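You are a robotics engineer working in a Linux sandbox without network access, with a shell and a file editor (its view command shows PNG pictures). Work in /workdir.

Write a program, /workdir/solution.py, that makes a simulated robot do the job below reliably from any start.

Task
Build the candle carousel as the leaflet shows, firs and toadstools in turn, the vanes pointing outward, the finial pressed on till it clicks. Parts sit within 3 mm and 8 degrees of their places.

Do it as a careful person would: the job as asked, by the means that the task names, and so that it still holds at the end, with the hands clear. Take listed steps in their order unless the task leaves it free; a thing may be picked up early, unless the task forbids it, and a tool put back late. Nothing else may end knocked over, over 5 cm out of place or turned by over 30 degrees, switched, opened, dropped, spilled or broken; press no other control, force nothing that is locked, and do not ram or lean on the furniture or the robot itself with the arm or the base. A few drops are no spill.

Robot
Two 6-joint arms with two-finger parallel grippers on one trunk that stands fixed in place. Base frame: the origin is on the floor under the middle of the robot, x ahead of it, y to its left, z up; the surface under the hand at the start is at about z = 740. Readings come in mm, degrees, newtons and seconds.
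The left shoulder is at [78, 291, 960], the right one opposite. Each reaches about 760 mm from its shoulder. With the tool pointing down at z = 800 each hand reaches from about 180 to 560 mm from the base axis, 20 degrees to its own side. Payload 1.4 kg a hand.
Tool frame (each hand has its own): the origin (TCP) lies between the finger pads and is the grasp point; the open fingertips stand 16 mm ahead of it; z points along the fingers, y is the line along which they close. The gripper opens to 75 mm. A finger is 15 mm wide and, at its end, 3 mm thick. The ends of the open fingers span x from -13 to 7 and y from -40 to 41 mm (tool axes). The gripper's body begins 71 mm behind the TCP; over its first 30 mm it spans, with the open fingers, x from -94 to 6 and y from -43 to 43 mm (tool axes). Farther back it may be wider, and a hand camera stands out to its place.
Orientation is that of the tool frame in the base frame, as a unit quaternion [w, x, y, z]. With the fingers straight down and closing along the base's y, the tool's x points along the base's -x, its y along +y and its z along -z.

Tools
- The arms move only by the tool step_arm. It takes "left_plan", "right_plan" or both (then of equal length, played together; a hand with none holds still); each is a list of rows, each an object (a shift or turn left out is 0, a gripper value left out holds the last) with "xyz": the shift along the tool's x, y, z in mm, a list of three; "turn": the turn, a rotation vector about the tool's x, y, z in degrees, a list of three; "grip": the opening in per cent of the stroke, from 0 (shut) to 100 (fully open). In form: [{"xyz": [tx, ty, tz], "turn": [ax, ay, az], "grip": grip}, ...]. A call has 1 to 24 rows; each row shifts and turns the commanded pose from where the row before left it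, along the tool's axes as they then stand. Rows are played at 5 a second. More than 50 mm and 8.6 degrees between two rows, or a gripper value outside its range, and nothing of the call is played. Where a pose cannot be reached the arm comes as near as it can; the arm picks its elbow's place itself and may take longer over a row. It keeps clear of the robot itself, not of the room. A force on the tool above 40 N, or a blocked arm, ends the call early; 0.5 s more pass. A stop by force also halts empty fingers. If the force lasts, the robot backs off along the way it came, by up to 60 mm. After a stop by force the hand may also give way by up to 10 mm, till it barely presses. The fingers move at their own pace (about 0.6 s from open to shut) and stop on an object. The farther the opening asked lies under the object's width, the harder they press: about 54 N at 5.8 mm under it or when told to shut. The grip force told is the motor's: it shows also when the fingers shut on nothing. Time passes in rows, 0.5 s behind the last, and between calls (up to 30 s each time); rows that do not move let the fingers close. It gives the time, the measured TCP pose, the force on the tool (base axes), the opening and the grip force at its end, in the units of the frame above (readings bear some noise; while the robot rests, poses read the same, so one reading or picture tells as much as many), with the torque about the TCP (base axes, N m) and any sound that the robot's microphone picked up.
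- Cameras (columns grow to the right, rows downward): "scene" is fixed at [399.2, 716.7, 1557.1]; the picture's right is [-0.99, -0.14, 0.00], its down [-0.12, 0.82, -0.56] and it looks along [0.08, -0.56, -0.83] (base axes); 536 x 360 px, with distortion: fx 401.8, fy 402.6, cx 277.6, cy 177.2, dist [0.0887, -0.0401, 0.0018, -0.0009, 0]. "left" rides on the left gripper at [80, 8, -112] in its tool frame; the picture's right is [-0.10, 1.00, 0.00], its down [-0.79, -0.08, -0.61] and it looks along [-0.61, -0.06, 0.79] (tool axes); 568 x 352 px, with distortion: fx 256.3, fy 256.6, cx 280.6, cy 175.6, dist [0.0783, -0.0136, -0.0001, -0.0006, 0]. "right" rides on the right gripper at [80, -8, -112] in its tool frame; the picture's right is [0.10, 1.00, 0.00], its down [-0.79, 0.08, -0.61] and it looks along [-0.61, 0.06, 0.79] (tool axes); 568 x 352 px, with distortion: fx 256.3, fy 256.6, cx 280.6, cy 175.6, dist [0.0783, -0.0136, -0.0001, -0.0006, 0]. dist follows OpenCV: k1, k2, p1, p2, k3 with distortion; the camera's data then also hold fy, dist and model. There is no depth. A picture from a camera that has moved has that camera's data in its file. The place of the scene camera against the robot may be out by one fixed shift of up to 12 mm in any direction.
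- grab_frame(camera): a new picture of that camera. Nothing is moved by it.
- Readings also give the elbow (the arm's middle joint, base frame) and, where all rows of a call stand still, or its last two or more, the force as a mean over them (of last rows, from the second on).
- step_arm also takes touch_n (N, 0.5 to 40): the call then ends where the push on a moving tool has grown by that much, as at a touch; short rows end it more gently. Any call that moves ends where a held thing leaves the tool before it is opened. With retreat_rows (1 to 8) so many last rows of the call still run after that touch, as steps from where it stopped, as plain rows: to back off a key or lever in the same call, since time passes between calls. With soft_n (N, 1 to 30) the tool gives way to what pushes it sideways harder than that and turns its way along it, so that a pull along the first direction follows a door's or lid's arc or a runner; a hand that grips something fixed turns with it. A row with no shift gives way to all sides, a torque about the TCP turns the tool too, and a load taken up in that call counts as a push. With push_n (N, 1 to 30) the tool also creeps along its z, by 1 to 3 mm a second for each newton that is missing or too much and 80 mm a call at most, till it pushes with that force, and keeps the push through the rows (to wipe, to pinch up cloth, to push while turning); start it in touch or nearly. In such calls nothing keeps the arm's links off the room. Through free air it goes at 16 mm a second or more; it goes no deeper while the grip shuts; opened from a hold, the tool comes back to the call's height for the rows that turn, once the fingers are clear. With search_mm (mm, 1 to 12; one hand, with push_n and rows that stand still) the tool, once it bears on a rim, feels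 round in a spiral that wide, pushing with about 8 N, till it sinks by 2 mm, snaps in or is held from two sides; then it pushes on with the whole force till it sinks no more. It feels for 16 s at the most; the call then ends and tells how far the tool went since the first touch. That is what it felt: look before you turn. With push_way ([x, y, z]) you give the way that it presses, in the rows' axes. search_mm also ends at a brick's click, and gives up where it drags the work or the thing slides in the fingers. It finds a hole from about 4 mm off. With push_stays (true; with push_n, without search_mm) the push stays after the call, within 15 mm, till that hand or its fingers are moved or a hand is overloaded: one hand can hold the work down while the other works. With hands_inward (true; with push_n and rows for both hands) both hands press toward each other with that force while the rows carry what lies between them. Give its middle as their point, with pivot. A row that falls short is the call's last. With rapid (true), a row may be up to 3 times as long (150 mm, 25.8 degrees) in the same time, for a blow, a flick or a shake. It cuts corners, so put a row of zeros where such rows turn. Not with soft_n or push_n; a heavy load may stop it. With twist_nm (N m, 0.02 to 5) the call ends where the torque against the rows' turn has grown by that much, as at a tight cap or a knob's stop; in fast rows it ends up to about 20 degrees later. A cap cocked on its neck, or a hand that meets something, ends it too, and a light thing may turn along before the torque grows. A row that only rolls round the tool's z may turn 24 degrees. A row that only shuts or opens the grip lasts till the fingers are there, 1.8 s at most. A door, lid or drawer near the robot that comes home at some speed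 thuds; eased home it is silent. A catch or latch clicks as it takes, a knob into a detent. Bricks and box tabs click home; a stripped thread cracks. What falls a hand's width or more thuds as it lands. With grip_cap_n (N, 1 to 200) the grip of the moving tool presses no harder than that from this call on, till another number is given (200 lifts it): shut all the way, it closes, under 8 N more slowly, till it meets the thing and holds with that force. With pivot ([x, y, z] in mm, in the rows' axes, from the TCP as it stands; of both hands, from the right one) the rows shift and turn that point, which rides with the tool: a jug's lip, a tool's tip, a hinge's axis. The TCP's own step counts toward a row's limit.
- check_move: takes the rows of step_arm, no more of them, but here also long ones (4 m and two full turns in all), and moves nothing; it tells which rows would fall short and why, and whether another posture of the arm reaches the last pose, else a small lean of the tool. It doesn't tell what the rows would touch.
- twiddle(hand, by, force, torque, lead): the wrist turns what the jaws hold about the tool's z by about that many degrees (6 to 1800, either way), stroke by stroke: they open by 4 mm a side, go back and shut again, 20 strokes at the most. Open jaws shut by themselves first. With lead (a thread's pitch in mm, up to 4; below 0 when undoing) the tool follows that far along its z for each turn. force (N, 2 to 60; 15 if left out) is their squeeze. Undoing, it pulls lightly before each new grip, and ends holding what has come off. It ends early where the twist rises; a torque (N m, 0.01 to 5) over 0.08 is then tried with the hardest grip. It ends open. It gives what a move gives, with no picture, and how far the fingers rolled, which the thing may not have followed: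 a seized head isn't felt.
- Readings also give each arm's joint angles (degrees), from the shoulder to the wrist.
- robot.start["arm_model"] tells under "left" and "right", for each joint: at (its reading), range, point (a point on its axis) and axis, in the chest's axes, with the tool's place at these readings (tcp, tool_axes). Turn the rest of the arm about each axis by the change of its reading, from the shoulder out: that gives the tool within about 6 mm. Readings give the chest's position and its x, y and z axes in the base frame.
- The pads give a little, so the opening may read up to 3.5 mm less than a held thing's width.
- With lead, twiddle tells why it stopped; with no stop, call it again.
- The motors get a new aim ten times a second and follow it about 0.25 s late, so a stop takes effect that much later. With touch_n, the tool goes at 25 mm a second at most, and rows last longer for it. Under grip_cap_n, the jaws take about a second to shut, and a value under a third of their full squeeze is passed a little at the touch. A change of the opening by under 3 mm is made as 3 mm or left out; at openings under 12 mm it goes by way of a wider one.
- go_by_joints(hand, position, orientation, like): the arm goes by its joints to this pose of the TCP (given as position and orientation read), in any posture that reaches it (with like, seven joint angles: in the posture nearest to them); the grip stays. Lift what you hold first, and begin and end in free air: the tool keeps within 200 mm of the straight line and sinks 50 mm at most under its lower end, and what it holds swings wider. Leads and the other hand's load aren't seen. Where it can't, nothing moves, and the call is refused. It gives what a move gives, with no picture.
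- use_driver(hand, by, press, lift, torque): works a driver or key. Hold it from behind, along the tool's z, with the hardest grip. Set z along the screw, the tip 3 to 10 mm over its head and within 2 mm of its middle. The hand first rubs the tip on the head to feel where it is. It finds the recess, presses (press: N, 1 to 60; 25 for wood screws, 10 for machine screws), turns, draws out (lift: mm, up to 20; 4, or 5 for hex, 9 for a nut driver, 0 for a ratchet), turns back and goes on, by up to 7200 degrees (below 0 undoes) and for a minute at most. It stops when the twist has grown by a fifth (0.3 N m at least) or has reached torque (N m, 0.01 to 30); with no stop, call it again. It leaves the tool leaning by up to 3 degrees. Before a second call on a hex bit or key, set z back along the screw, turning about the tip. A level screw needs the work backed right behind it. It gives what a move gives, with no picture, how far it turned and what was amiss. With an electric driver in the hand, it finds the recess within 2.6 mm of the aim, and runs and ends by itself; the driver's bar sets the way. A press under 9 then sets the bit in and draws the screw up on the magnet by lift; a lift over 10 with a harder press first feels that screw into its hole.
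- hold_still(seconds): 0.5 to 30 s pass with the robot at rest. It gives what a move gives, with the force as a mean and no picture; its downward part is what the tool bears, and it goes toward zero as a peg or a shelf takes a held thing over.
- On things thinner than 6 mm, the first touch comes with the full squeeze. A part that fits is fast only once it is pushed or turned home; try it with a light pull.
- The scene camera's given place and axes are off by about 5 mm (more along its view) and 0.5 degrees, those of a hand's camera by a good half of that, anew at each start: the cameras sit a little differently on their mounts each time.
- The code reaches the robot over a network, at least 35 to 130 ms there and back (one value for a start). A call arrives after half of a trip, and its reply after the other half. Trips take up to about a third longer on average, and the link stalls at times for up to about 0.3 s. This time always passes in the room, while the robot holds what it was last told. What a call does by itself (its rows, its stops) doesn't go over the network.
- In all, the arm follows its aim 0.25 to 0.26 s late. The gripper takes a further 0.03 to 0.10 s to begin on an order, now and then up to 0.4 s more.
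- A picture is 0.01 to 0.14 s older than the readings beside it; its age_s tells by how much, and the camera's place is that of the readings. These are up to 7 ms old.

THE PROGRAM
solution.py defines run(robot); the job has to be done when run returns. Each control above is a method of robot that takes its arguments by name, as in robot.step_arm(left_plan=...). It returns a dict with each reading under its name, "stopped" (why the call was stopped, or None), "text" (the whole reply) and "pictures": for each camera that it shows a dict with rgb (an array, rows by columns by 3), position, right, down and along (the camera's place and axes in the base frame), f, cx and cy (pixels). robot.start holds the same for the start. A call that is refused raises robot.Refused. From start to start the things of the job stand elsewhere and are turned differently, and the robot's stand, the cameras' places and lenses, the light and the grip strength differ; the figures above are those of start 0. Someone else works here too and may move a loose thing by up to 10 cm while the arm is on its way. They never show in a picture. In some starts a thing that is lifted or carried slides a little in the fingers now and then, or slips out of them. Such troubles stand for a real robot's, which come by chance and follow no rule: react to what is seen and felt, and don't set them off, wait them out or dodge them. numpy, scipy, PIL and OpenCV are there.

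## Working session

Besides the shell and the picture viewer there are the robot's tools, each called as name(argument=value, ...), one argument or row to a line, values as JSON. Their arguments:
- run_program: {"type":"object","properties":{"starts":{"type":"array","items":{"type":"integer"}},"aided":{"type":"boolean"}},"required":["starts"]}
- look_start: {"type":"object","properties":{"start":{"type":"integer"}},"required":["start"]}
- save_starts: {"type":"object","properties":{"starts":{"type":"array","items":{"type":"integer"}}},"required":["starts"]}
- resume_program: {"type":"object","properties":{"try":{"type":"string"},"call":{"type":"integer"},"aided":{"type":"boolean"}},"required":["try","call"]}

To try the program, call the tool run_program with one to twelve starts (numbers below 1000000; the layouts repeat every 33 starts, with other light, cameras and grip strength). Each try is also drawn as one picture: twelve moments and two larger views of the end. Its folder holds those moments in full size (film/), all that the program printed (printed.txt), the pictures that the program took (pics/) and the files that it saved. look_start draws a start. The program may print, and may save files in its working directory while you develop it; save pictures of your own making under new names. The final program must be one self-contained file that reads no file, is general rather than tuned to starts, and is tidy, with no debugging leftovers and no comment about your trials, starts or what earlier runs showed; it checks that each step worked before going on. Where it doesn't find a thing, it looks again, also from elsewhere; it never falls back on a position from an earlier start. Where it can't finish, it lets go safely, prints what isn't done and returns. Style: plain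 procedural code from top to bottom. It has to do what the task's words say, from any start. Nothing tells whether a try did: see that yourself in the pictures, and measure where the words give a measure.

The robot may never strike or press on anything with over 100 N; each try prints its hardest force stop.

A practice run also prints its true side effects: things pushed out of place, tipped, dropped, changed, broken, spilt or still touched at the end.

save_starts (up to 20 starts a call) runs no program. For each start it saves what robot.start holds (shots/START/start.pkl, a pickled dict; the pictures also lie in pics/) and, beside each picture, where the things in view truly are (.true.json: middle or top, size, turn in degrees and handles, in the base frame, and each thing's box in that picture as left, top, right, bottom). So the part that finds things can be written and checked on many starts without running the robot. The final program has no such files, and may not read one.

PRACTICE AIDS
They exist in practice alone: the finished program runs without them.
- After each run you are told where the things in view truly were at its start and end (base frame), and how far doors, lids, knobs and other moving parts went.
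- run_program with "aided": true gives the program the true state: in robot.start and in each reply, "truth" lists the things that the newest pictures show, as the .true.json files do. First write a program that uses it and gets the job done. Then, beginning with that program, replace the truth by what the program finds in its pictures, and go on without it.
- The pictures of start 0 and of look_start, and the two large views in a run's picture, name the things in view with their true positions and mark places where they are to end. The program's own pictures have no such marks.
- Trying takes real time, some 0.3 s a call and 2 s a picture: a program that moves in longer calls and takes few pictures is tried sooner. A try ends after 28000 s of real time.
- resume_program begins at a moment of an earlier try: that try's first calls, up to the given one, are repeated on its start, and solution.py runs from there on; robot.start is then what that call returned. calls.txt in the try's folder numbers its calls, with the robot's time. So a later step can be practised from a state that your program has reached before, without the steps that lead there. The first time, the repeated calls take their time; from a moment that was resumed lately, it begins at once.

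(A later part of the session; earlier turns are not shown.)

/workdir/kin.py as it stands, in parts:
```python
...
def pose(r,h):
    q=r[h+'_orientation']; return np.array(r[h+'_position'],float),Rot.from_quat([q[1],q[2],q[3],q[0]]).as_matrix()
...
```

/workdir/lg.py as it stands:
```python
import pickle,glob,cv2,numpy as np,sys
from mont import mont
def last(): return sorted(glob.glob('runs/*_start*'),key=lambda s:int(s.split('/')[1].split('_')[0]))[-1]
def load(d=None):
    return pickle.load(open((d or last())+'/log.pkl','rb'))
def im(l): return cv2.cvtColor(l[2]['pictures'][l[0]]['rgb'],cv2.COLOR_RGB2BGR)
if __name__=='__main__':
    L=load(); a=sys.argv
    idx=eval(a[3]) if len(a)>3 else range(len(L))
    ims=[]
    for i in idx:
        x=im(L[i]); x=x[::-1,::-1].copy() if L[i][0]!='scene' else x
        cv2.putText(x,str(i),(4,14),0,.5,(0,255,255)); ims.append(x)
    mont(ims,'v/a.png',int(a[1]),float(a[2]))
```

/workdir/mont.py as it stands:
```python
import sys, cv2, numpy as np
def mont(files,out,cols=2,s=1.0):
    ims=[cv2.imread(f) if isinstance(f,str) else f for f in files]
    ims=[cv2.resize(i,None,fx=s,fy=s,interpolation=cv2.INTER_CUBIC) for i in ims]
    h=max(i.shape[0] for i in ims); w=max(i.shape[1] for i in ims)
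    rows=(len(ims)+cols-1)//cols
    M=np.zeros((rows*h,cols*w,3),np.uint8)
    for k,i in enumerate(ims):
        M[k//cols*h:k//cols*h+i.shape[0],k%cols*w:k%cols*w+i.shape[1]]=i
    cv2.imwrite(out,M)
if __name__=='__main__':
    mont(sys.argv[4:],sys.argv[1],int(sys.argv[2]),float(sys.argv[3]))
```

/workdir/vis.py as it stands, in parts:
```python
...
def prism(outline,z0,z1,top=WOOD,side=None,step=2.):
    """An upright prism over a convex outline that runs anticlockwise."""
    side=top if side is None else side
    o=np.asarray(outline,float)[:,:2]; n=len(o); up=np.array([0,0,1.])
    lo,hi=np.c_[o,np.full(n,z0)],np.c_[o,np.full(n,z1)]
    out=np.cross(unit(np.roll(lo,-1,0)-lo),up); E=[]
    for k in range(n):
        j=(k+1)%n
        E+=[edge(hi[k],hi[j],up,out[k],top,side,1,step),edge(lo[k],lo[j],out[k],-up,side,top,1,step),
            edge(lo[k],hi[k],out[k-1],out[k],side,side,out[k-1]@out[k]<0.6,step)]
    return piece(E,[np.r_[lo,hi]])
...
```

View /workdir/v/a.png

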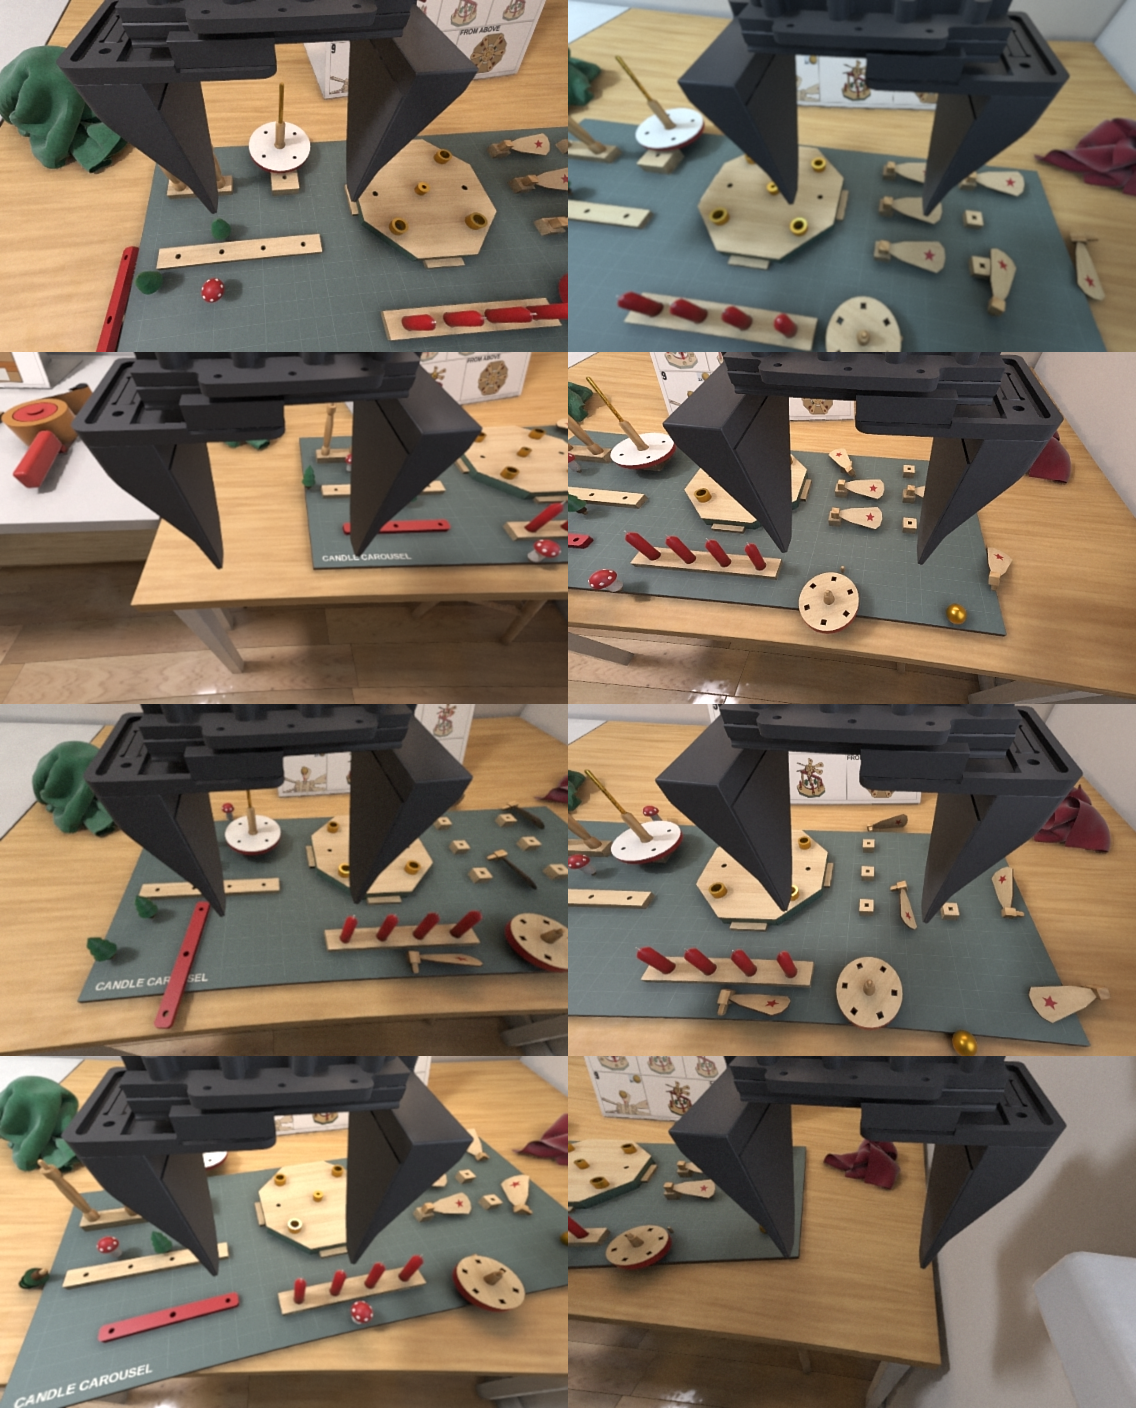

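```bash
mkdir -p /workdir/src /workdir/old; cd /workdir; mv t[1-8].py old/; cat > src/a_base.py <<'EOF'
"""Builds the candle carousel with two arms and their hand cameras.

All poses are 4 x 4 matrices in the kit's frame: its origin is on the mat under the middle of the carousel's base,
x points away from the robot and z up. Lengths are in mm and angles in degrees.
"""
from types import SimpleNamespace as Bag

import cv2
import numpy as np
from scipy.spatial import ConvexHull, cKDTree
from scipy.spatial.transform import Rotation

X, Y, UP = np.eye(3)
RANDOM = np.random.default_rng(0)


# ---------------------------------------------------------------- poses

def norm(v):
    return np.linalg.norm(v, axis=-1)


def unit(v):
    v = np.asarray(v, float)
    return v / np.maximum(norm(v), 1e-12)[..., None]


def angle(a, b):
    return np.degrees(np.arccos(np.clip((unit(a) * unit(b)).sum(-1), -1, 1)))


def frame(shift=(0, 0, 0), R=np.eye(3)):
    T = np.zeros(np.broadcast_shapes(np.shape(shift)[:-1], np.shape(R)[:-2]) + (4, 4))
    T[..., :3, :3], T[..., :3, 3], T[..., 3, 3] = R, shift, 1
    return T


def turn(vector):
    """The pure rotation about a rotation vector."""
    vector = np.array(vector, float)
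    R = Rotation.from_rotvec(vector.reshape(-1, 3), degrees=True).as_matrix()
    return frame(R=R.reshape(vector.shape + (3,)))


def spin(degrees, axis=UP):
    return turn(np.multiply.outer(degrees, axis))


def turn_vector(T):
    return Rotation.from_matrix(T[..., :3, :3].reshape(-1, 3, 3)).as_rotvec(degrees=True).reshape(T.shape[:-2] + (3,))


def inv(T):
    R = np.swapaxes(T[..., :3, :3], -1, -2)
    return frame(-(R @ T[..., :3, 3:])[..., 0], R)


def apply(T, points):
    points = np.asarray(points, float)
    if points.ndim == 1:
        return T[..., :3, :3] @ points + T[..., :3, 3]
    return points @ np.swapaxes(T[..., :3, :3], -1, -2) + T[..., None, :3, 3]


def nudged(T, step, pivot=(0, 0, 0)):
    """The pose shifted and turned by a six-vector in the outer axes, about one of its own points."""
    centre = apply(T, pivot)
    return frame(centre + step[..., :3]) @ turn(step[..., 3:]) @ frame(-centre) @ T


def offset(T, goal, pivot=(0, 0, 0)):
    """The six-vector that nudges a pose onto a goal."""
    return np.concatenate([apply(goal, pivot) - apply(T, pivot), turn_vector(goal @ inv(T))], -1)


def grid(*values):
    """All combinations of the values, one array for each."""
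    return [a.ravel() for a in np.meshgrid(*values, indexing='ij')]


# ---------------------------------------------------------------- shapes
# A shape has convex solids, for hiding and collisions, and samples of its edges, for matching with pictures.
# An edge sample is a row: point, tangent, the normals of the faces to its left and right, their materials,
# whether it shows from the front too, and its length.

WOOD, MAT, RED, GREEN, WHITE, GOLD, DARK, ANY = range(8)


def ring(radius, count, z=0, phase=0):
    a = np.radians(phase) + np.arange(count) * 2 * np.pi / count
    return np.c_[radius * np.cos(a), radius * np.sin(a), np.full(count, float(z))]


def rectangle(length, width):
    return np.array([(-length, -width), (length, -width), (length, width), (-length, width)]) / 2


def pieces_along(length, step):
    return max(1, int(round(length / step)))


def edge(a, b, normals, materials, shows, step):
    count = pieces_along(norm(b - a), step)
    rest = np.r_[unit(b - a), np.ravel(normals), materials, shows, norm(b - a) / count]
    return np.c_[a + np.outer((np.arange(count) + 0.5) / count, b - a), np.tile(rest, (count, 1))]


def piece(edges=(), solids=()):
    return Bag(edges=np.concatenate([np.zeros((0, 16)), *edges]), solids=list(solids))


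def lathe(profile, materials, step=1.5):
    """A turned body. The profile runs upward as (radius, height); materials has one entry for each band."""
    profile = np.array([(0, profile[0][1]), *profile, (0, profile[-1][1])], float)
    materials = np.broadcast_to(materials, len(profile) - 1)
    along = unit(np.diff(profile, axis=0))
    edges, solids = [], []

    def normals(band, count, phase=0):
        return ring(along[band, 1], count, -along[band, 0], phase)

    for k, ((r0, z0), (r1, z1)) in enumerate(zip(profile, profile[1:])):
        if k and r0:
            count = max(16, pieces_along(2 * np.pi * r0, step))
            shows = along[k] @ along[k - 1] < 0.75 or materials[k] != materials[k - 1]
            rest = np.tile([materials[k], materials[k - 1], shows, 2 * np.pi * r0 / count], (count, 1))
            edges.append(np.c_[ring(r0, count, z0), ring(1, count, 0, 90), normals(k, count), normals(k - 1, count), rest])
        if z1 > z0:
            length = np.hypot(r1 - r0, z1 - z0)
            count = pieces_along(length, step)
            rest = np.c_[ring(along[k, 0], 40, along[k, 1]), normals(k, 40, -4.5), normals(k, 40, 4.5),
                         np.tile([materials[k], materials[k], 0, length / count], (40, 1))]
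            for share in (np.arange(count) + 0.5) / count:
                edges.append(np.c_[ring(r0 + share * (r1 - r0), 40, z0 + share * (z1 - z0)), rest])
            sides = 12 if max(r0, r1) < 20 else 24
            solids.append(np.r_[ring(r0, sides, z0), ring(r1, sides, z1)])
    return piece(edges, solids)


def prism(outline, z0, z1, top=WOOD, side=WOOD, step=2.0):
    """An upright prism over a convex outline that runs anticlockwise."""
    low, high = (np.c_[np.asarray(outline)[:, :2], np.full(len(outline), z)] for z in (z0, z1))
    out = np.cross(unit(low - np.roll(low, 1, 0)), UP)
    edges = []
    for k in range(len(low)):
        edges += [edge(high[k - 1], high[k], (UP, out[k]), (top, side), 1, step),
                  edge(low[k - 1], low[k], (out[k], -UP), (side, top), 1, step),
                  edge(low[k - 1], high[k - 1], (out[k - 1], out[k]), (side, side), out[k - 1] @ out[k] < 0.6, step)]
    return piece(edges, [np.r_[low, high]])


def loft(sections, material, step=1.5):
    """A body through convex cross-sections that run anticlockwise as seen from the last one."""
    here = np.array(sections, float)
    ahead = np.roll(here, -1, 1)
    sides = unit(np.cross(ahead[1:] - here[:-1], here[1:] - ahead[:-1]))
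    end = np.broadcast_to(unit(np.cross(here[0, 1] - here[0, 0], here[0, 2] - here[0, 1])), sides[:1].shape)
    faces = np.concatenate([-end, sides, end])
    edges = []
    for i, k in np.ndindex(here.shape[:2]):
        edges.append(edge(here[i, k], ahead[i, k], (faces[i + 1, k], faces[i, k]), (material, material), 0, step))
        if i:
            edges.append(edge(here[i - 1, k], here[i, k], (faces[i, k - 1], faces[i, k]), (material, material), 0, step))
    return piece(edges, [np.r_[a, b] for a, b in zip(here, here[1:])])


def patch(outline, z, inside, outside, facing=1):
    """A hole or a print in a level face that looks up (1) or down (-1)."""
    corners = np.c_[np.asarray(outline)[::facing, :2], np.full(len(outline), z)]
    return piece([edge(corners[k - 1], corners[k], [facing * UP] * 2, (inside, outside), 1, 1.2)
                  for k in range(len(corners))])


def hole(diameter, z, outside=WOOD, facing=1):
    return patch(ring(diameter / 2 / np.cos(np.pi / 16), 16), z, DARK, outside, facing)


def placed(body, T):
    edges = body.edges.copy()
    edges[:, :3] = apply(T, edges[:, :3])
    edges[:, 3:12] = (edges[:, 3:12].reshape(-1, 3, 3) @ T[:3, :3].T).reshape(-1, 9)
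    return Bag(edges=edges, solids=[apply(T, solid) for solid in body.solids])


def at(x, y, z=0):
    return frame((x, y, z))


def block(xs, ys, zs):
    return np.transpose(grid(xs, ys, zs)).astype(float)


def skin(solids, step=2.5):
    """Points about so far apart on the surface of solids."""
    faces = np.concatenate([solid[ConvexHull(solid).simplices] for solid in solids])
    area = norm(np.cross(faces[:, 1] - faces[:, 0], faces[:, 2] - faces[:, 0])) / 2
    faces = np.repeat(faces, np.ceil(4 * area / step ** 2).astype(int), axis=0)
    points = np.r_[np.concatenate(solids), np.einsum('nk,nkj->nj', RANDOM.dirichlet([1, 1, 1], len(faces)), faces)]
    return points[np.unique(np.round(points / step), axis=0, return_index=True)[1]]


def shape(*pieces, flat=()):
    """Joins pieces into one shape; those under flat add their edges only."""
    solids = [solid for p in pieces for solid in p.solids]
    hulls = [np.unique(ConvexHull(solid).equations.round(4), axis=0) for solid in solids]
    most = max(map(len, hulls))
    middles = np.array([(solid.min(0) + solid.max(0)) / 2 for solid in solids])
    corners = np.concatenate(solids)
    return Bag(edges=np.concatenate([p.edges for p in (*pieces, *flat)]), skin=skin(solids),
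               planes=np.array([hull[np.arange(most) % len(hull)] for hull in hulls]), middles=middles,
               radii=np.array([norm(solid - middle).max() for solid, middle in zip(solids, middles)]),
               corners=corners[ConvexHull(corners).vertices], middle=(corners.min(0) + corners.max(0)) / 2)
EOF
cat > src/b_models.py <<'EOF'


# ---------------------------------------------------------------- the kit, its parts and the grippers

TABLE_Z = -9.0
MAT_X, MAT_Y = (-213.3, 115.6), (-399.6, 399.6)
BASE_TOP = 17.7
CUPS = ring(76.15, 4, 0, 45)
PILLAR_HOLES = [at(0, -68), at(0, 68)]
FIGURE_RACK = [at(-63.3, y) for y in (184, 238, 292, 346)]
VANE_BLOCKS = [at(x, y) for x in (-63.3, 2.7, 68.7) for y in (-165.2, -285.2)]
CANDLE_RACK = [at(-163.3, y) for y in (-75, -25, 25, 75)]
PILLAR_RACK = [at(36.7, y, 1) for y in (297, 353)]
SPINDLE_BLOCK = at(36.7, 200)


def kit_shape():
    cup = [lathe([(10.35, BASE_TOP), (10.35, 29.7)], GOLD), hole(13.9, 29.7, GOLD)]
    vane_block = [prism(rectangle(20, 20), 0, 14), patch(rectangle(6.1, 6.1), 14, DARK, WOOD)]
    return shape(
        prism(ring(95.3 / np.cos(np.pi / 8), 8, 0, 22.5), 0, BASE_TOP, WOOD, GREEN),
        lathe([(7.8, BASE_TOP), (7.8, 29.6)], GOLD), hole(5.4, 29.6, GOLD),
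        *[placed(p, frame(place)) for p in cup for place in CUPS],
        *[placed(hole(7.6, BASE_TOP), T) for T in PILLAR_HOLES],
        *[placed(prism(rectangle(10, 50), 0, 5), spin(a) @ at(101, 0)) for a in (0, 90, 180, 270)],
        placed(prism(rectangle(24.2, 210), 0, 10), at(-63.3, 265)), *[placed(hole(6.1, 10), T) for T in FIGURE_RACK],
        placed(prism(rectangle(40, 40), 0, 20), SPINDLE_BLOCK), placed(hole(6.3, 20), SPINDLE_BLOCK),
        placed(prism(rectangle(28, 200), 0, 10), at(-163.3, 0)),
        placed(prism(rectangle(26.2, 90), 0, 14), at(36.7, 325)),
        *[placed(p, T) for p in vane_block for T in VANE_BLOCKS],
        flat=[prism(block(MAT_X, MAT_Y, 0)[[0, 2, 3, 1]], TABLE_Z, 0, MAT, MAT, step=6)])


def turntable_shape():
    profile = [(2, 0), (2.87, 1), (2.87, 16), (7, 16), (7, 26), (48, 26), (48, 33.8), (8.8, 33.8), (6.9, 40),
               (6.9, 80.2), (4.4, 85), (2.87, 85), (2.87, 148), (1.5, 150)]
    return shape(lathe(profile, [GOLD] * 3 + [WOOD] * 2 + [RED, RED, WHITE] + [WOOD] * 4 + [GOLD] * 3),
                 *[placed(hole(5.6, 33.8, WHITE), frame(place)) for place in ring(33, 4)])


def fir_shape():
    profile = [(2, 0), (2.66, 1), (2.66, 7.5), (5.8, 7.5), (5.8, 18.1), (12.2, 18.1), (6.9, 30.2), (10.2, 30.2),
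               (5, 41.2), (7.7, 41.2), (0.4, 54.4)]
    return shape(lathe(profile, [ANY] * 5 + [GREEN] * 7))


def toadstool_shape():
    profile = [(2, 0), (2.66, 1), (2.66, 7.4), (7, 7.4), (6.9, 27.5), (12.4, 27.5), (12.4, 30.2), (11.4, 32),
               (9.3, 36), (5.3, 38.8), (0.5, 40)]
    return shape(lathe(profile, [ANY] * 3 + [WHITE] * 2 + [RED] * 7))


def pillar_shape():
    return shape(lathe([(2.5, 0), (3.4, 1), (3.4, 13), (8.5, 13), (8.5, 24.6), (5.6, 31), (7.3, 45), (7.55, 60),
                        (7.3, 77), (5.5, 92), (7.95, 98.2), (7.95, 107.7), (2.88, 107.7), (2.88, 118.8),
                        (2.2, 119.8)], WOOD))


def candle_shape():
    return shape(lathe([(5.9, 0), (6.9, 1.5), (6.9, 56), (1.1, 64)], RED))


def beam_shape():
    half = np.array([(78, -9), (81, -6), (81, 6), (78, 9)])
    holes = [placed(hole(diameter, z, RED, facing), at(x, 0))
             for x, diameter in ((-68, 6.25), (0, 7.2), (68, 6.25)) for z, facing in ((9, 1), (0, -1))]
    return shape(prism(np.r_[half, -half], 0, 9, RED, RED), *holes)


def hub_shape():
    profile = [(7, 0), (7, 12), (37, 12), (37, 24), (7, 24), (5, 40), (2.6, 40), (2.6, 47), (1.9, 48)]
    socket = patch(rectangle(6.16, 6.16), 24, DARK, WOOD)
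    return shape(lathe(profile, [WOOD, WOOD, RED, RED] + [WOOD] * 6),
                 *[placed(socket, spin(a) @ at(28, 0)) for a in range(0, 360, 60)])


BLADE = at(0, 0, 20) @ spin(25, X)


def vane_shape():
    half = np.array([(5.8, -4.3), (24.2, -11.1), (66, -18.1), (73.1, -11.1)])
    blade = prism(np.r_[half, [(75.1, 0)], half[::-1] * (1, -1)], -1, 1, WOOD, ANY)
    star = ring(8.6, 10, 0, 90) * np.tile([1, 0.42], 5)[:, None] + 56 * X
    return shape(prism(rectangle(5.5, 5.5), 0, 13.4, step=1), prism(rectangle(11.6, 11.6), 13.4, 27, step=1),
                 *[placed(p, BLADE) for p in (blade, patch(star, 1, RED, WOOD), patch(star, -1, RED, WOOD, -1))])


def finial_shape():
    a = np.radians(np.arange(-80, 81, 10))
    return shape(lathe(np.c_[11 * np.cos(a), 11 + 11 * np.sin(a)], GOLD))


def finger_shape(side):
    """One finger in the tool's frame with the gripper shut."""
    sections = [[(far, side * inner, z), (7.8, side * inner, z), (7.8, side * outer, z),
                 (far, side * (inner + 2.5), z)][::side]
                for z, far, inner, outer in ((-55.5, -78.8, 1.9, 24.3), (-36, -51.3, 2.7, 16.5),
                                             (-12.9, -29.4, 0.7, 6.8), (13.6, -4.6, -0.45, 2.15))]
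    return shape(loft(sections, DARK), piece(solids=[block((-97, 8), (0, side * 28), (-72, -55))]))


def palm_shape():
    """The gripper's body, the wrist and the camera on its stalk, in the tool's frame."""
    wrist = np.r_[ring(36, 8, -200), ring(36, 8, -100)] - 44 * X
    return shape(piece(solids=[block((-97, 8), (-52, 52), (-101, -65)), wrist, block((-20, 80), (-16, 16), (-136, -116)),
                               block((72, 104), (-24, 24), (-138, -106))]))


KIT = kit_shape()
SHAPES = dict(turntable=turntable_shape(), fir=fir_shape(), toadstool=toadstool_shape(), pillar=pillar_shape(),
              candle=candle_shape(), beam=beam_shape(), hub=hub_shape(), vane=vane_shape(), finial=finial_shape())
FINGERS = {side: finger_shape(side) for side in (-1, 1)}
PALM = palm_shape()
EOF
cat > src/c_vision.py <<'EOF'


# ---------------------------------------------------------------- matching shapes with pictures
# A node is a pose relative to its parent (or to the kit), with or without a shape.

def node(T, parent=None, shape=None, **more):
    return Bag(T=np.array(T, float), parent=parent, shape=shape, **more)


def world(n):
    return n.T if n.parent is None else world(n.parent) @ n.T


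def set_world(n, T):
    n.T = T if n.parent is None else inv(world(n.parent)) @ T


def lineage(n):
    return [] if n is None else [id(n)] + lineage(n.parent)


def project(view, points):
    """Pixels of points that are given in the camera's frame."""
    xy = np.clip(points[..., :2] / np.maximum(points[..., 2:], 1), -1.6, 1.6)
    x, y = xy[..., 0], xy[..., 1]
    k1, k2, p1, p2 = view.distortion[:4]
    r = np.minimum(x * x + y * y, 2.6)
    gain = 1 + k1 * r + k2 * r * r
    return np.stack([x * gain + 2 * p1 * x * y + p2 * (r + 2 * x * x),
                     y * gain + p1 * (r + 2 * y * y) + 2 * p2 * x * y], -1) * view.focal + view.centre


def pixels(view, points):
    return project(view, apply(inv(world(view.camera)), points))


def in_picture(view, uv, margin=4):
    return ((uv > margin) & (uv < view.size - 1 - margin)).all(-1)


def rays(view, uv):
    matrix = np.r_[np.c_[np.diag(view.focal), view.centre], [UP]]
    xy = cv2.undistortPoints(np.array(uv, float).reshape(-1, 1, 2), matrix, view.distortion)[:, 0]
    return unit(np.c_[xy, np.ones(len(xy))]) @ world(view.camera)[:3, :3].T


def eye(view):
    return world(view.camera)[:3, 3]


def sample(image, uv):
    return cv2.remap(image, uv.astype(np.float32), None, cv2.INTER_LINEAR, borderMode=cv2.BORDER_REPLICATE)


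def hidden(origin, points, body, grow):
    """Which of the points a body, grown by so much, hides from the origin."""
    back = inv(world(body))
    origin = apply(back, origin)
    ways = apply(back, points) - origin
    lengths, ways = norm(ways), unit(ways)
    middles, radii = body.shape.middles - origin, body.shape.radii + grow
    along = ways @ middles.T
    ray, solid = np.nonzero(((middles ** 2).sum(1) - along ** 2 < radii ** 2) & (along - radii < lengths[:, None]))
    planes = body.shape.planes[solid]
    slope = np.einsum('nfj,nj->nf', planes[..., :3], ways[ray])
    meet = (grow - planes[..., :3] @ origin - planes[..., 3]) / np.where(abs(slope) < 1e-9, 1e-9, slope)
    enter, leave = np.where(slope < 0, meet, 0).max(1), np.where(slope < 0, 1e9, meet).min(1)
    result = np.zeros(len(points), bool)
    result[ray[(enter > 0) & (enter < leave) & (enter < lengths[ray] - 0.2 - 4 * max(grow, 0))]] = True
    return result


def in_sight(origin, points, bodies, own=None):
    seen = np.ones(len(points), bool)
    ways = unit(points - origin)
    for body in bodies:
        middle = apply(world(body), body.shape.middle) - origin
        near = seen & (middle @ middle - (ways @ middle) ** 2 < (body.shape.radius + 3) ** 2)
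        if near.any():
            seen[near] = ~hidden(origin, points[near], body, -0.15 if body is own else getattr(body, 'doubt', 0.3))
    return seen


def contour(view, body, scene, spacing=2.0):
    """The visible edge samples of a body in a view, about so many pixels apart."""
    edges = body.shape.edges
    to_camera = inv(world(view.camera)) @ world(body)
    to_eye = unit(inv(to_camera)[:3, 3] - edges[:, :3])
    left, right = (to_eye * edges[:, 6:9]).sum(1), (to_eye * edges[:, 9:12]).sum(1)
    index = np.nonzero(((left > 0) != (right > 0)) | ((edges[:, 14] > 0) & (left > 0.12) & (right > 0.12)))[0]
    points = apply(to_camera, edges[index, :3])
    uv = project(view, points)
    tangent = 5 * (project(view, points + 0.2 * edges[index, 3:6] @ to_camera[:3, :3].T) - uv)
    usable = (points[:, 2] > 15) & in_picture(view, uv)
    run = np.cumsum(np.minimum(norm(tangent) * edges[index, 15] * usable, spacing)) / spacing
    usable &= np.diff(np.floor(np.r_[0, run + 1e-6])) > 0
    usable[usable] = in_sight(eye(view), apply(world(body), edges[index[usable], :3]), [*view.blockers, *scene], body)
    index, tangent = index[usable], unit(tangent[usable])
    return Bag(view=view, body=body, index=index, points=edges[index, :3], uv=uv[usable],
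               normal=np.c_[-tangent[:, 1], tangent[:, 0]],
               left=np.where(left[index] > 0, edges[index, 12], ANY).astype(int),
               right=np.where(right[index] > 0, edges[index, 13], ANY).astype(int))


def nearby_edges(line, reach):
    """The likeliest picture edges across each sample of a contour: offsets in pixels, and scores from 0 to 1."""
    view, normal = line.view, line.normal[:, None]
    steps = np.arange(-reach - 2, reach + 2.01, 0.5)
    across = line.uv[:, None] + normal * steps[:, None]
    colours = sum(sample(view.image, across + k * normal[..., ::-1] * (1, -1)) for k in (-1, 0, 1)) / 3
    change = colours[:, 5:-3] - colours[:, 3:-5]
    grey = change.mean(2)
    slope = np.sqrt(grey ** 2 + 3 * ((change - grey[..., None]) ** 2).sum(2))
    before, here, after = slope[:, :-2], slope[:, 1:-1], slope[:, 2:]
    contrast = here / (0.06 * colours[:, 5:-5].mean(2) + 3)
    scores = np.where((here >= before) & (here > after), contrast ** 2 / (1 + contrast ** 2), 0)
    if view.likeness is not None:
        for material, side in ((line.left, -1), (line.right, 1)):
            u, v = np.clip(np.round(across[:, 5:-5] + side * 1.8 * normal).astype(int), 0, view.size - 1).T
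            scores = scores * view.likeness[material, v, u].T
    offsets = steps[5:-5] + 0.25 * (before - after) / np.minimum(before - 2 * here + after, -1e-6)
    best = np.argsort(-scores, axis=1)[:, :4]
    return np.take_along_axis(offsets, best, 1), np.take_along_axis(scores, best, 1)


def spread(shift, tilt, T=np.eye(4)):
    """The covariance of a pose that is known within so many mm and degrees along the axes of T."""
    axes = np.kron(np.eye(2), T[:3, :3])
    return axes @ np.diag(np.r_[shift * np.ones(3), tilt * np.ones(3)] ** 2) @ axes.T


def loose(n, covariance, pivot=(0, 0, 0)):
    """Lets a fit move a node from where it is now."""
    return Bag(node=n, weight=np.linalg.inv(covariance), pivot=pivot, prior=n.T.copy())


def fit(pairs, unknowns, scene, widths=(4, 2, 1.2), noise=1.5):
    """Moves the loose nodes until the edges of the (view, body) pairs lie on those of the pictures.

    The widths say how many pixels off the edges may be in each round. Returns the contours, each with how well
    its samples match, and the weight matrix of the result.
    """
    slots = {id(u.node): slice(6 * k, 6 * k + 6) for k, u in enumerate(unknowns)}
    size = 6 * len(unknowns)
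    for width in widths:
        lines = [contour(view, body, scene, 2 if width < 2.5 else 3) for view, body in pairs]
        lines = [line for line in lines if len(line.uv) > 2]
        for line in lines:
            line.offsets, line.scores = nearby_edges(line, int(np.ceil(2 * width + 1)))
        for sigma in width * np.array([1, 1, 0.8, 0.65]):
            weight, pull = np.zeros((size, size)), np.zeros(size)
            pivots = {id(u.node): apply(world(u.node), u.pivot) for u in unknowns}
            for u in unknowns:
                slot = slots[id(u.node)]
                weight[slot, slot] = u.weight
                pull[slot] = u.weight @ offset(world(u.node), world(node(u.prior, u.node.parent)), u.pivot)
            for line in lines:
                camera, places = world(line.view.camera), apply(world(line.body), line.points)
                seen = apply(inv(camera), places)
                misses = line.offsets - ((project(line.view, seen) - line.uv) * line.normal).sum(1)[:, None]
                odds = line.scores * np.exp(-0.5 * (misses / sigma) ** 2)
                line.match = odds.max(1)
                odds /= odds.sum(1, keepdims=True) + 0.15
                line.trust = odds.sum(1) / (noise * max(1, 0.7 * sigma)) ** 2
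                line.miss = (odds * misses).sum(1) / (odds.sum(1) + 1e-9)
                gain = line.normal * line.view.focal / seen[:, 2:]
                line.way = np.c_[gain, -(gain * seen[:, :2]).sum(1) / seen[:, 2]] @ camera[:3, :3].T
                line.slopes = np.zeros((len(places), size))
                moving = lineage(line.body)
                for key in (set(moving) ^ set(lineage(line.view.camera))) & set(slots):
                    slope = np.c_[line.way, np.radians(np.cross(places - pivots[key], line.way))]
                    line.slopes[:, slots[key]] = slope if key in moving else -slope
                weight += line.slopes.T * line.trust @ line.slopes
                pull += line.slopes.T * line.trust @ line.miss
            step = np.linalg.solve(weight, pull) if size else pull
            for u in sorted(unknowns, key=lambda u: -len(lineage(u.node))):
                set_world(u.node, nudged(world(u.node), step[slots[id(u.node)]], u.pivot))
    return lines, weight


def agreement(lines, body=None):
    """How well the contours (of one body) match their pictures, from 0 to 1, and how many samples say so."""
    match = np.concatenate([[]] + [line.match for line in lines if body is None or line.body is body])
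    return match.sum() / max(len(match), 1), len(match)
EOF
python3 - <<'EOF'
import re
s=open('/workdir/src/a_base.py').read()
s=s.replace("""    corners = np.concatenate(solids)
    return Bag(""","""    corners = np.concatenate(solids)
    centre = (corners.min(0) + corners.max(0)) / 2
    return Bag(""").replace("middle=(corners.min(0) + corners.max(0)) / 2)","middle=centre, radius=norm(corners - centre).max())")
open('/workdir/src/a_base.py','w').write(s)
EOF
cat > build.sh <<'EOF'
#!/bin/bash
cat /workdir/src/[a-z]_*.py > /workdir/lib.py
EOF
chmod +x build.sh; ./build.sh; time python3 -c "
from lib import *
print(len(KIT.skin),len(KIT.edges),KIT.planes.shape,{k:(len(s.skin),len(s.edges),s.planes.shape) for k,s in SHAPES.items()},len(PALM.skin))"
```

```text
21855 6426 (20, 14, 4) {'turntable': (3570, 4813, (9, 26, 4)), 'fir': (562, 1848, (6, 14, 4)), 'toadstool': (593, 1535, (8, 14, 4)), 'pillar': (1020, 3574, (12, 14, 4)), 'candle': (587, 1859, (3, 14, 4)), 'beam': (1514, 480, (1, 10, 4)), 'hub': (2098, 1906, (5, 26, 4)), 'vane': (784, 537, (3, 11, 4)), 'finial': (506, 1182, (16, 14, 4))} 13241
real	0m0.908s
user	0m0.765s
sys	0m0.138s
```

```bash
cd /workdir; python3 -c "
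from lg import *
L=load('runs/010_start27')
h,r,g=L[3][:3]
print({k:v for k,v in g['pictures'][h].items() if k!='rgb'}); print(g['text']); print(g.keys()); print(r['text'])
import kin
from lib import *
D=[]
for l in L:
    h,r,g=l[:3]; p=g['pictures'][h]; T=frame(*kin.pose(r,h)); C=frame(p['position'],np.array([p['right'],p['down'],p['along']]).T)
    M=inv(T)@C
    if h=='left': D.append(np.r_[M[:3,3],turn_vector(M)])
np.set_printoptions(precision=2,suppress=True)
print(np.mean(D,0),np.std(D,0))
for s in range(0,33,4):
    st=pickle.load(open(f'shots/{s}/start.pkl','rb')); o=[]
    for h in('left','right'):
        p=st['pictures'][h]; T=frame(*kin.pose(st,h)); C=frame(p['position'],np.array([p['right'],p['down'],p['along']]).T); M=inv(T)@C; o+=[*M[:3,3],*turn_vector(M)]
    print(np.array(o))
"

```

```text
{'position': array([258.3, 398. , 959.3]), 'right': array([0.1493, 0.9859, 0.0756]), 'down': array([ 0.7389, -0.162 ,  0.654 ]), 'along': array([ 0.6571, -0.0417, -0.7527]), 'f': 256.3, 'cx': 280.6, 'cy': 175.6, 'fy': 256.6, 'dist': array([ 0.0783, -0.0136, -0.0001, -0.0006,  0.    ]), 'model': 'radial', 'age_s': 0.047}
taken
dict_keys(['stopped', 'text', 'taken', 'pictures'])
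time_s: 19.5
left_position: [346.2, 393.3, 852.6]
left_orientation: [0.033, 0.028, 0.998, 0.034]
left_force: [-0.3, 0.6, 1.5]
left_ft_torque: [0.0, 0.04, -0.02]
left_finger_gap: 75.0
left_grip_force: 0.1
left_joint angles: [-14.1, 17.4, 0.0, 114.1, 43.8, 92.7, -17.3]
left_elbow: [156.0, 324.2, 1211.9]
right_position: [278.0, -299.5, 962.6]
right_orientation: [0.01, -0.013, 1.0, -0.001]
right_force: [1.0, 0.1, 0.9]
right_ft_torque: [-0.04, 0.01, 0.02]
right_finger_gap: 75.0
right_grip_force: 0.0
right_joint angles: [0.4, -3.0, 0.0, 111.3, 70.7, 90.1, -1.1]
right_elbow: [66.0, -300.0, 1224.1]
left joints allow a turn about the tool's z of: [100.0, -140.0]
chest position: [-0.0, 0.1, 959.9]
chest axes: [[1.0, 0.0, 0.0], [0.0, 1.0, 0.0], [0.0, 0.0, 1.0]]
[  80.09    7.25 -112.01  -28.4   -31.33   91.77] [0.6  0.42 0.37 0.07 0.06 0.07]
[  79.43    7.6  -112.08  -28.44  -31.47   91.78   79.8    -8.29 -111.27
  -30.39  -27.78   81.18]
[  79.42    8.32 -112.49  -28.48  -31.34   91.81   79.28   -7.94 -110.81
  -30.59  -27.62   81.21]
[  81.13    7.87 -112.34  -28.46  -31.25   91.85   80.36   -7.51 -111.11
  -30.47  -27.64   81.1 ]
[  78.88    7.88 -112.04  -28.37  -31.47   91.8    79.6    -8.31 -110.67
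  -30.66  -27.75   81.11]
[  79.16    7.41 -111.99  -28.4   -31.37   91.83   79.79   -8.41 -111.01
  -30.6   -27.74   81.2 ]
[  79.4     8.5  -111.97  -28.48  -31.25   91.67   79.8    -7.94 -110.76
  -30.66  -27.72   81.06]
[  80.59    8.34 -111.66  -28.51  -31.33   91.76   80.18   -7.3  -111.1
  -30.53  -27.68   81.14]
[  79.8     7.12 -111.69  -28.44  -31.47   91.84   80.21   -8.25 -111.28
  -30.49  -27.79   81.13]
[  80.46    7.18 -111.9   -28.56  -31.32   91.64   80.39   -7.86 -111.26
  -30.66  -27.7    80.98]
```

```bash
cd /workdir; cat > src/d_arm.py <<'EOF'


# ---------------------------------------------------------------- the arms
# Joints are counted from the pose with the upper arm upright and the rest pointing straight ahead.

JOINT_LIMITS = np.array([(-115, 115), (-75, 110), (-60, 79), (-83, 83), (-72, 72), (-112, 112)])
UPPER_ARM, FOREARM, WRIST_LINK = 264.0, np.array([245.0, 0, 60]), 74.0
FLANGE = at(166.3, 0, -44) @ spin(90, Y)


def links(q):
    """The frames of the shoulder, the elbow, the forearm's end, the wrist and the tool on the arm's foot."""
    shoulder = spin(q[..., 0]) @ at(20, 0) @ spin(q[..., 1], Y)
    elbow = shoulder @ at(0, 0, UPPER_ARM) @ spin(q[..., 2], Y)
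    end = elbow @ frame(FOREARM) @ spin(q[..., 3], Y)
    wrist = end @ at(WRIST_LINK, 0) @ spin(q[..., 4])
    return shoulder, elbow, end, wrist, wrist @ spin(q[..., 5], X) @ FLANGE


def solve_joints(tool):
    """The joint angles for poses of the tool on the arm's foot; NaN where the arm is too short."""
    wrist = tool @ inv(FLANGE)
    x, y, z = np.moveaxis(wrist[..., :3, 3], -1, 0)
    heading = np.arctan2(y, x)
    R = spin(-np.degrees(heading)) @ wrist
    slope = np.arctan2(-R[..., 2, 0], R[..., 0, 0])
    out, up = np.hypot(x, y) - 20 - WRIST_LINK * np.cos(slope), z + WRIST_LINK * np.sin(slope)
    length = norm(FOREARM)
    with np.errstate(invalid='ignore'):
        bend = np.arccos((out ** 2 + up ** 2 - UPPER_ARM ** 2 - length ** 2) / (2 * UPPER_ARM * length))
    lean = np.arctan2(out, up) - np.arctan2(length * np.sin(bend), UPPER_ARM + length * np.cos(bend))
    elbow = bend - np.arctan2(FOREARM[0], FOREARM[2])
    return np.degrees(np.stack([heading, lean, elbow, slope - lean - elbow, np.arcsin(np.clip(R[..., 1, 0], -1, 1)),
                                np.arctan2(-R[..., 1, 2], R[..., 1, 1])], -1))
EOF
./build.sh; cat > t.py <<'EOF'
from lg import *
from lib import *
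import kin
from scipy.optimize import least_squares
np.set_printoptions(precision=2,suppress=True,linewidth=150)
L=load('runs/007_start27'); C=pickle.load(open('cams27b.pkl','rb'))
NOM={'left':at(80,8,-112)@turn((-28.46,-31.36,91.78)),'right':at(80,-8,-111.1)@turn((-30.57,-27.71,81.12))}
for h,sg in(('left',1),('right',-1)):
    F=at(60,300*sg,959.9); Q={'tcp':[],'pic':[],'jnt':[]}; T=[]
    for i,(l,c) in enumerate(zip(L,C)):
        if l[0]!=h or i==21: continue
        p=l[2]['pictures'][h]
        Q['tcp'].append(solve_joints(inv(F)@frame(*kin.pose(l[1],h))))
        Q['pic'].append(solve_joints(inv(F)@frame(p['position'],Rotation.from_matrix(np.array([p['right'],p['down'],p['along']]).T).as_matrix())@inv(NOM[h])))
        Q['jnt'].append((np.array(l[1][h+'_joint angles'])[kin.JI]-[0,0,90,0,90,0])*[-sg,1,1,1,sg,-sg])
        c=c.copy(); o=np.array([440,66,749]); c[:3,3]=o+(c[:3,3]-o)/1.009; T.append(c)
    Q={k:np.array(v) for k,v in Q.items()}; T=np.array(T); Q['avg']=(Q['tcp']+Q['pic']+Q['jnt'])/3; Q['pj']=(Q['pic']+Q['jnt'])/2;Q['tj']=(Q['tcp']+Q['jnt'])/2
    for a,b in(('tcp','jnt'),('pic','jnt'),('pic','tcp')):
        d=offset(links(Q[a])[-1],links(Q[b])[-1]); print(a,b,d.mean(0),d.std(0))
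    for k,q in Q.items():
        def res(x):
            M=nudged(F,x[6:12]*[1,1,1,.1,.1,.1])@links(q+x[:6])[-1]@NOM[h]@frame(x[12:15])@turn(x[15:18]*.1)
            return np.r_[(offset(M,T)*[1,1,1,3,3,3]).ravel(),x*.05]
        r=least_squares(res,np.zeros(18)); print(h,k,r.fun[:-18].reshape(-1,6).std(0)/[1,1,1,3,3,3],r.x[:12])
EOF
python3 t.py
```

```text
tcp jnt [-0.    0.01 -0.19  0.01  0.02  0.01] [0.23 0.27 0.25 0.06 0.05 0.06]
pic jnt [ 0.91  0.65 -0.06  0.   -0.09 -0.02] [0.33 0.28 0.29 0.05 0.04 0.05]
pic tcp [ 0.91  0.64  0.13 -0.01 -0.1  -0.02] [0.27 0.19 0.15 0.04 0.04 0.05]
left tcp [0.65 0.63 0.64 0.16 0.16 0.16] [ 0.59  0.09  1.08  3.44 -3.6  -2.63 22.57  6.94 -3.79  4.29 -5.28  0.06]
left pic [0.67 0.66 0.69 0.15 0.16 0.15] [ 0.62  0.21  1.14  3.27 -3.58 -2.55 23.13  7.17 -3.73  3.86 -6.39  0.06]
left jnt [0.71 0.67 0.65 0.15 0.17 0.17] [ 0.67  0.09  1.11  3.41 -3.58 -2.54 22.15  6.45 -3.71  4.27 -5.66  0.07]
left avg [0.67 0.64 0.65 0.15 0.16 0.16] [ 0.63  0.13  1.11  3.37 -3.59 -2.57 22.61  6.86 -3.74  4.14 -5.78  0.06]
left pj [0.68 0.66 0.66 0.14 0.16 0.16] [ 0.65  0.15  1.12  3.34 -3.58 -2.55 22.64  6.81 -3.72  4.07 -6.03  0.07]
left tj [0.67 0.64 0.64 0.15 0.16 0.17] [ 0.63  0.09  1.09  3.43 -3.59 -2.58 22.36  6.7  -3.75  4.28 -5.47  0.07]
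tcp jnt [-0.04  0.   -0.11  0.01 -0.01 -0.01] [0.23 0.27 0.26 0.06 0.06 0.07]
pic jnt [ 0.98 -0.19  0.16 -0.01 -0.09 -0.04] [0.35 0.27 0.31 0.05 0.05 0.07]
pic tcp [ 1.03 -0.19  0.27 -0.02 -0.08 -0.03] [0.3  0.23 0.26 0.05 0.06 0.08]
right tcp [0.77 0.7  0.73 0.18 0.13 0.2 ] [-0.17  0.57  0.69  0.51  0.02  1.42  9.02 -0.06 -0.79  1.68 -3.1  -0.02]
right pic [0.74 0.64 0.71 0.16 0.13 0.16] [-0.21  0.51  0.72  0.5  -0.03  1.39  9.45  0.36 -0.1   1.38 -2.99 -0.02]
right jnt [0.78 0.67 0.69 0.18 0.12 0.19] [-0.17  0.56  0.68  0.56 -0.02  1.42  9.12 -0.07 -0.88  1.8  -2.93 -0.02]
right avg [0.75 0.66 0.7  0.17 0.12 0.18] [-0.18  0.55  0.7   0.53 -0.01  1.41  9.2   0.07 -0.59  1.62 -3.01 -0.02]
right pj [0.75 0.65 0.69 0.17 0.12 0.17] [-0.19  0.54  0.7   0.53 -0.02  1.4   9.28  0.14 -0.49  1.59 -2.96 -0.01]
right tj [0.77 0.68 0.7  0.18 0.12 0.19] [-0.16  0.57  0.69  0.54 -0.    1.42  9.07 -0.07 -0.84  1.75 -3.02 -0.02]
```

```bash
cd /workdir; python3 -c "
import cv2
from mont import mont
mont([cv2.imread(f'shots/{s}/pics/000_scene.png') for s in (2,5,7,13,22,31)],'v/a.png',3,1)
"
```

```text
(no output)
```

View /workdir/v/a.png

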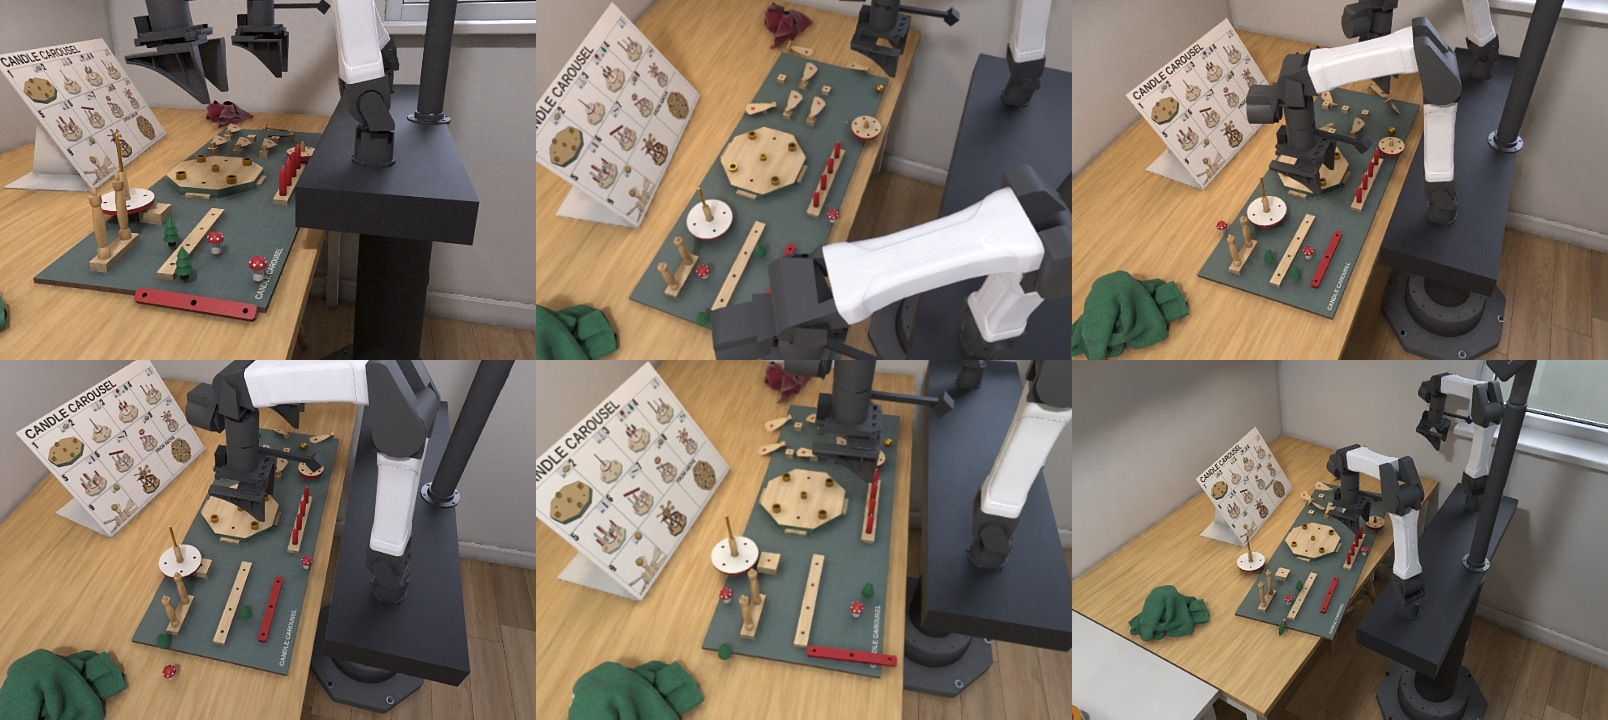

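```bash
cd /workdir; cat > t.py <<'EOF'
from lib import *
import pickle,kin
np.set_printoptions(precision=1,suppress=True,linewidth=150)
def sv(s):
    p=pickle.load(open(f'shots/{s}/start.pkl','rb'))['pictures']['scene']
    return Bag(camera=node(frame(p['position'],np.array([p['right'],p['down'],p['along']]).T)),focal=np.array([p['f'],p['fy']]),centre=np.array([p['cx'],p['cy']]),distortion=p['dist'])
def pl(v,uv,z):
    d=rays(v,uv);o=eye(v);return o+d*((z-o[2])/d[:,2:])
v=sv(2)
for z in(880,893,905): print(z,pl(v,[(374,163),(297,191),(477,203),(400,87),(427,118)],z).tolist().__repr__()[:0],pl(v,[(374,163),(297,191),(477,203),(400,87),(427,118)],z)[:,:2].ravel())
print(pl(v,[(298,226),(473,243)],840))
# leaflet feet and top
for s,o,feet in((2,(387,166),[(76,190),(163,148)]),(5,(587,16),[(88,255),(163,125)]),(7,(437,166),[(135,187),(213,92)]),(13,(437,66),[(115,176),(205,85)]),(22,(437,116),[(98,240),(194,118)])):
    v=sv(s); print(s,(pl(v,feet,740)[:,:2]-o).ravel())
v=sv(13)
for z in(900,950,1000): print(z,(pl(v,[(17,77)],z)[:,:2]-(437,66)).ravel())
EOF
python3 t.py
```

```text
880  [  46.9  328.3  144.   467.1  -81.3  455.1   -7.6 -379.   -55.4    3. ]
893  [  46.8  366.7  138.6  497.8  -74.3  486.5   -4.7 -301.7  -49.8   59.3]
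905  [  46.7  402.1  133.6  526.2  -67.9  515.5   -2.  -230.4  -44.7  111.2]
[[137.9 490.1 840. ]
 [-77.2 485.9 840. ]]
2 [ 273.6   65.1  229.9 -251.5]
5 [193.2 328.8 227.7 -58.4]
7 [ 270.4  125.9  261.2 -359.2]
13 [ 304.5  136.8  218.8 -288.6]
22 [298.7 302.9 218.2 -84.3]
900 [591.2   4.1]
950 [522.1  60.1]
1000 [453.  116.1]
```

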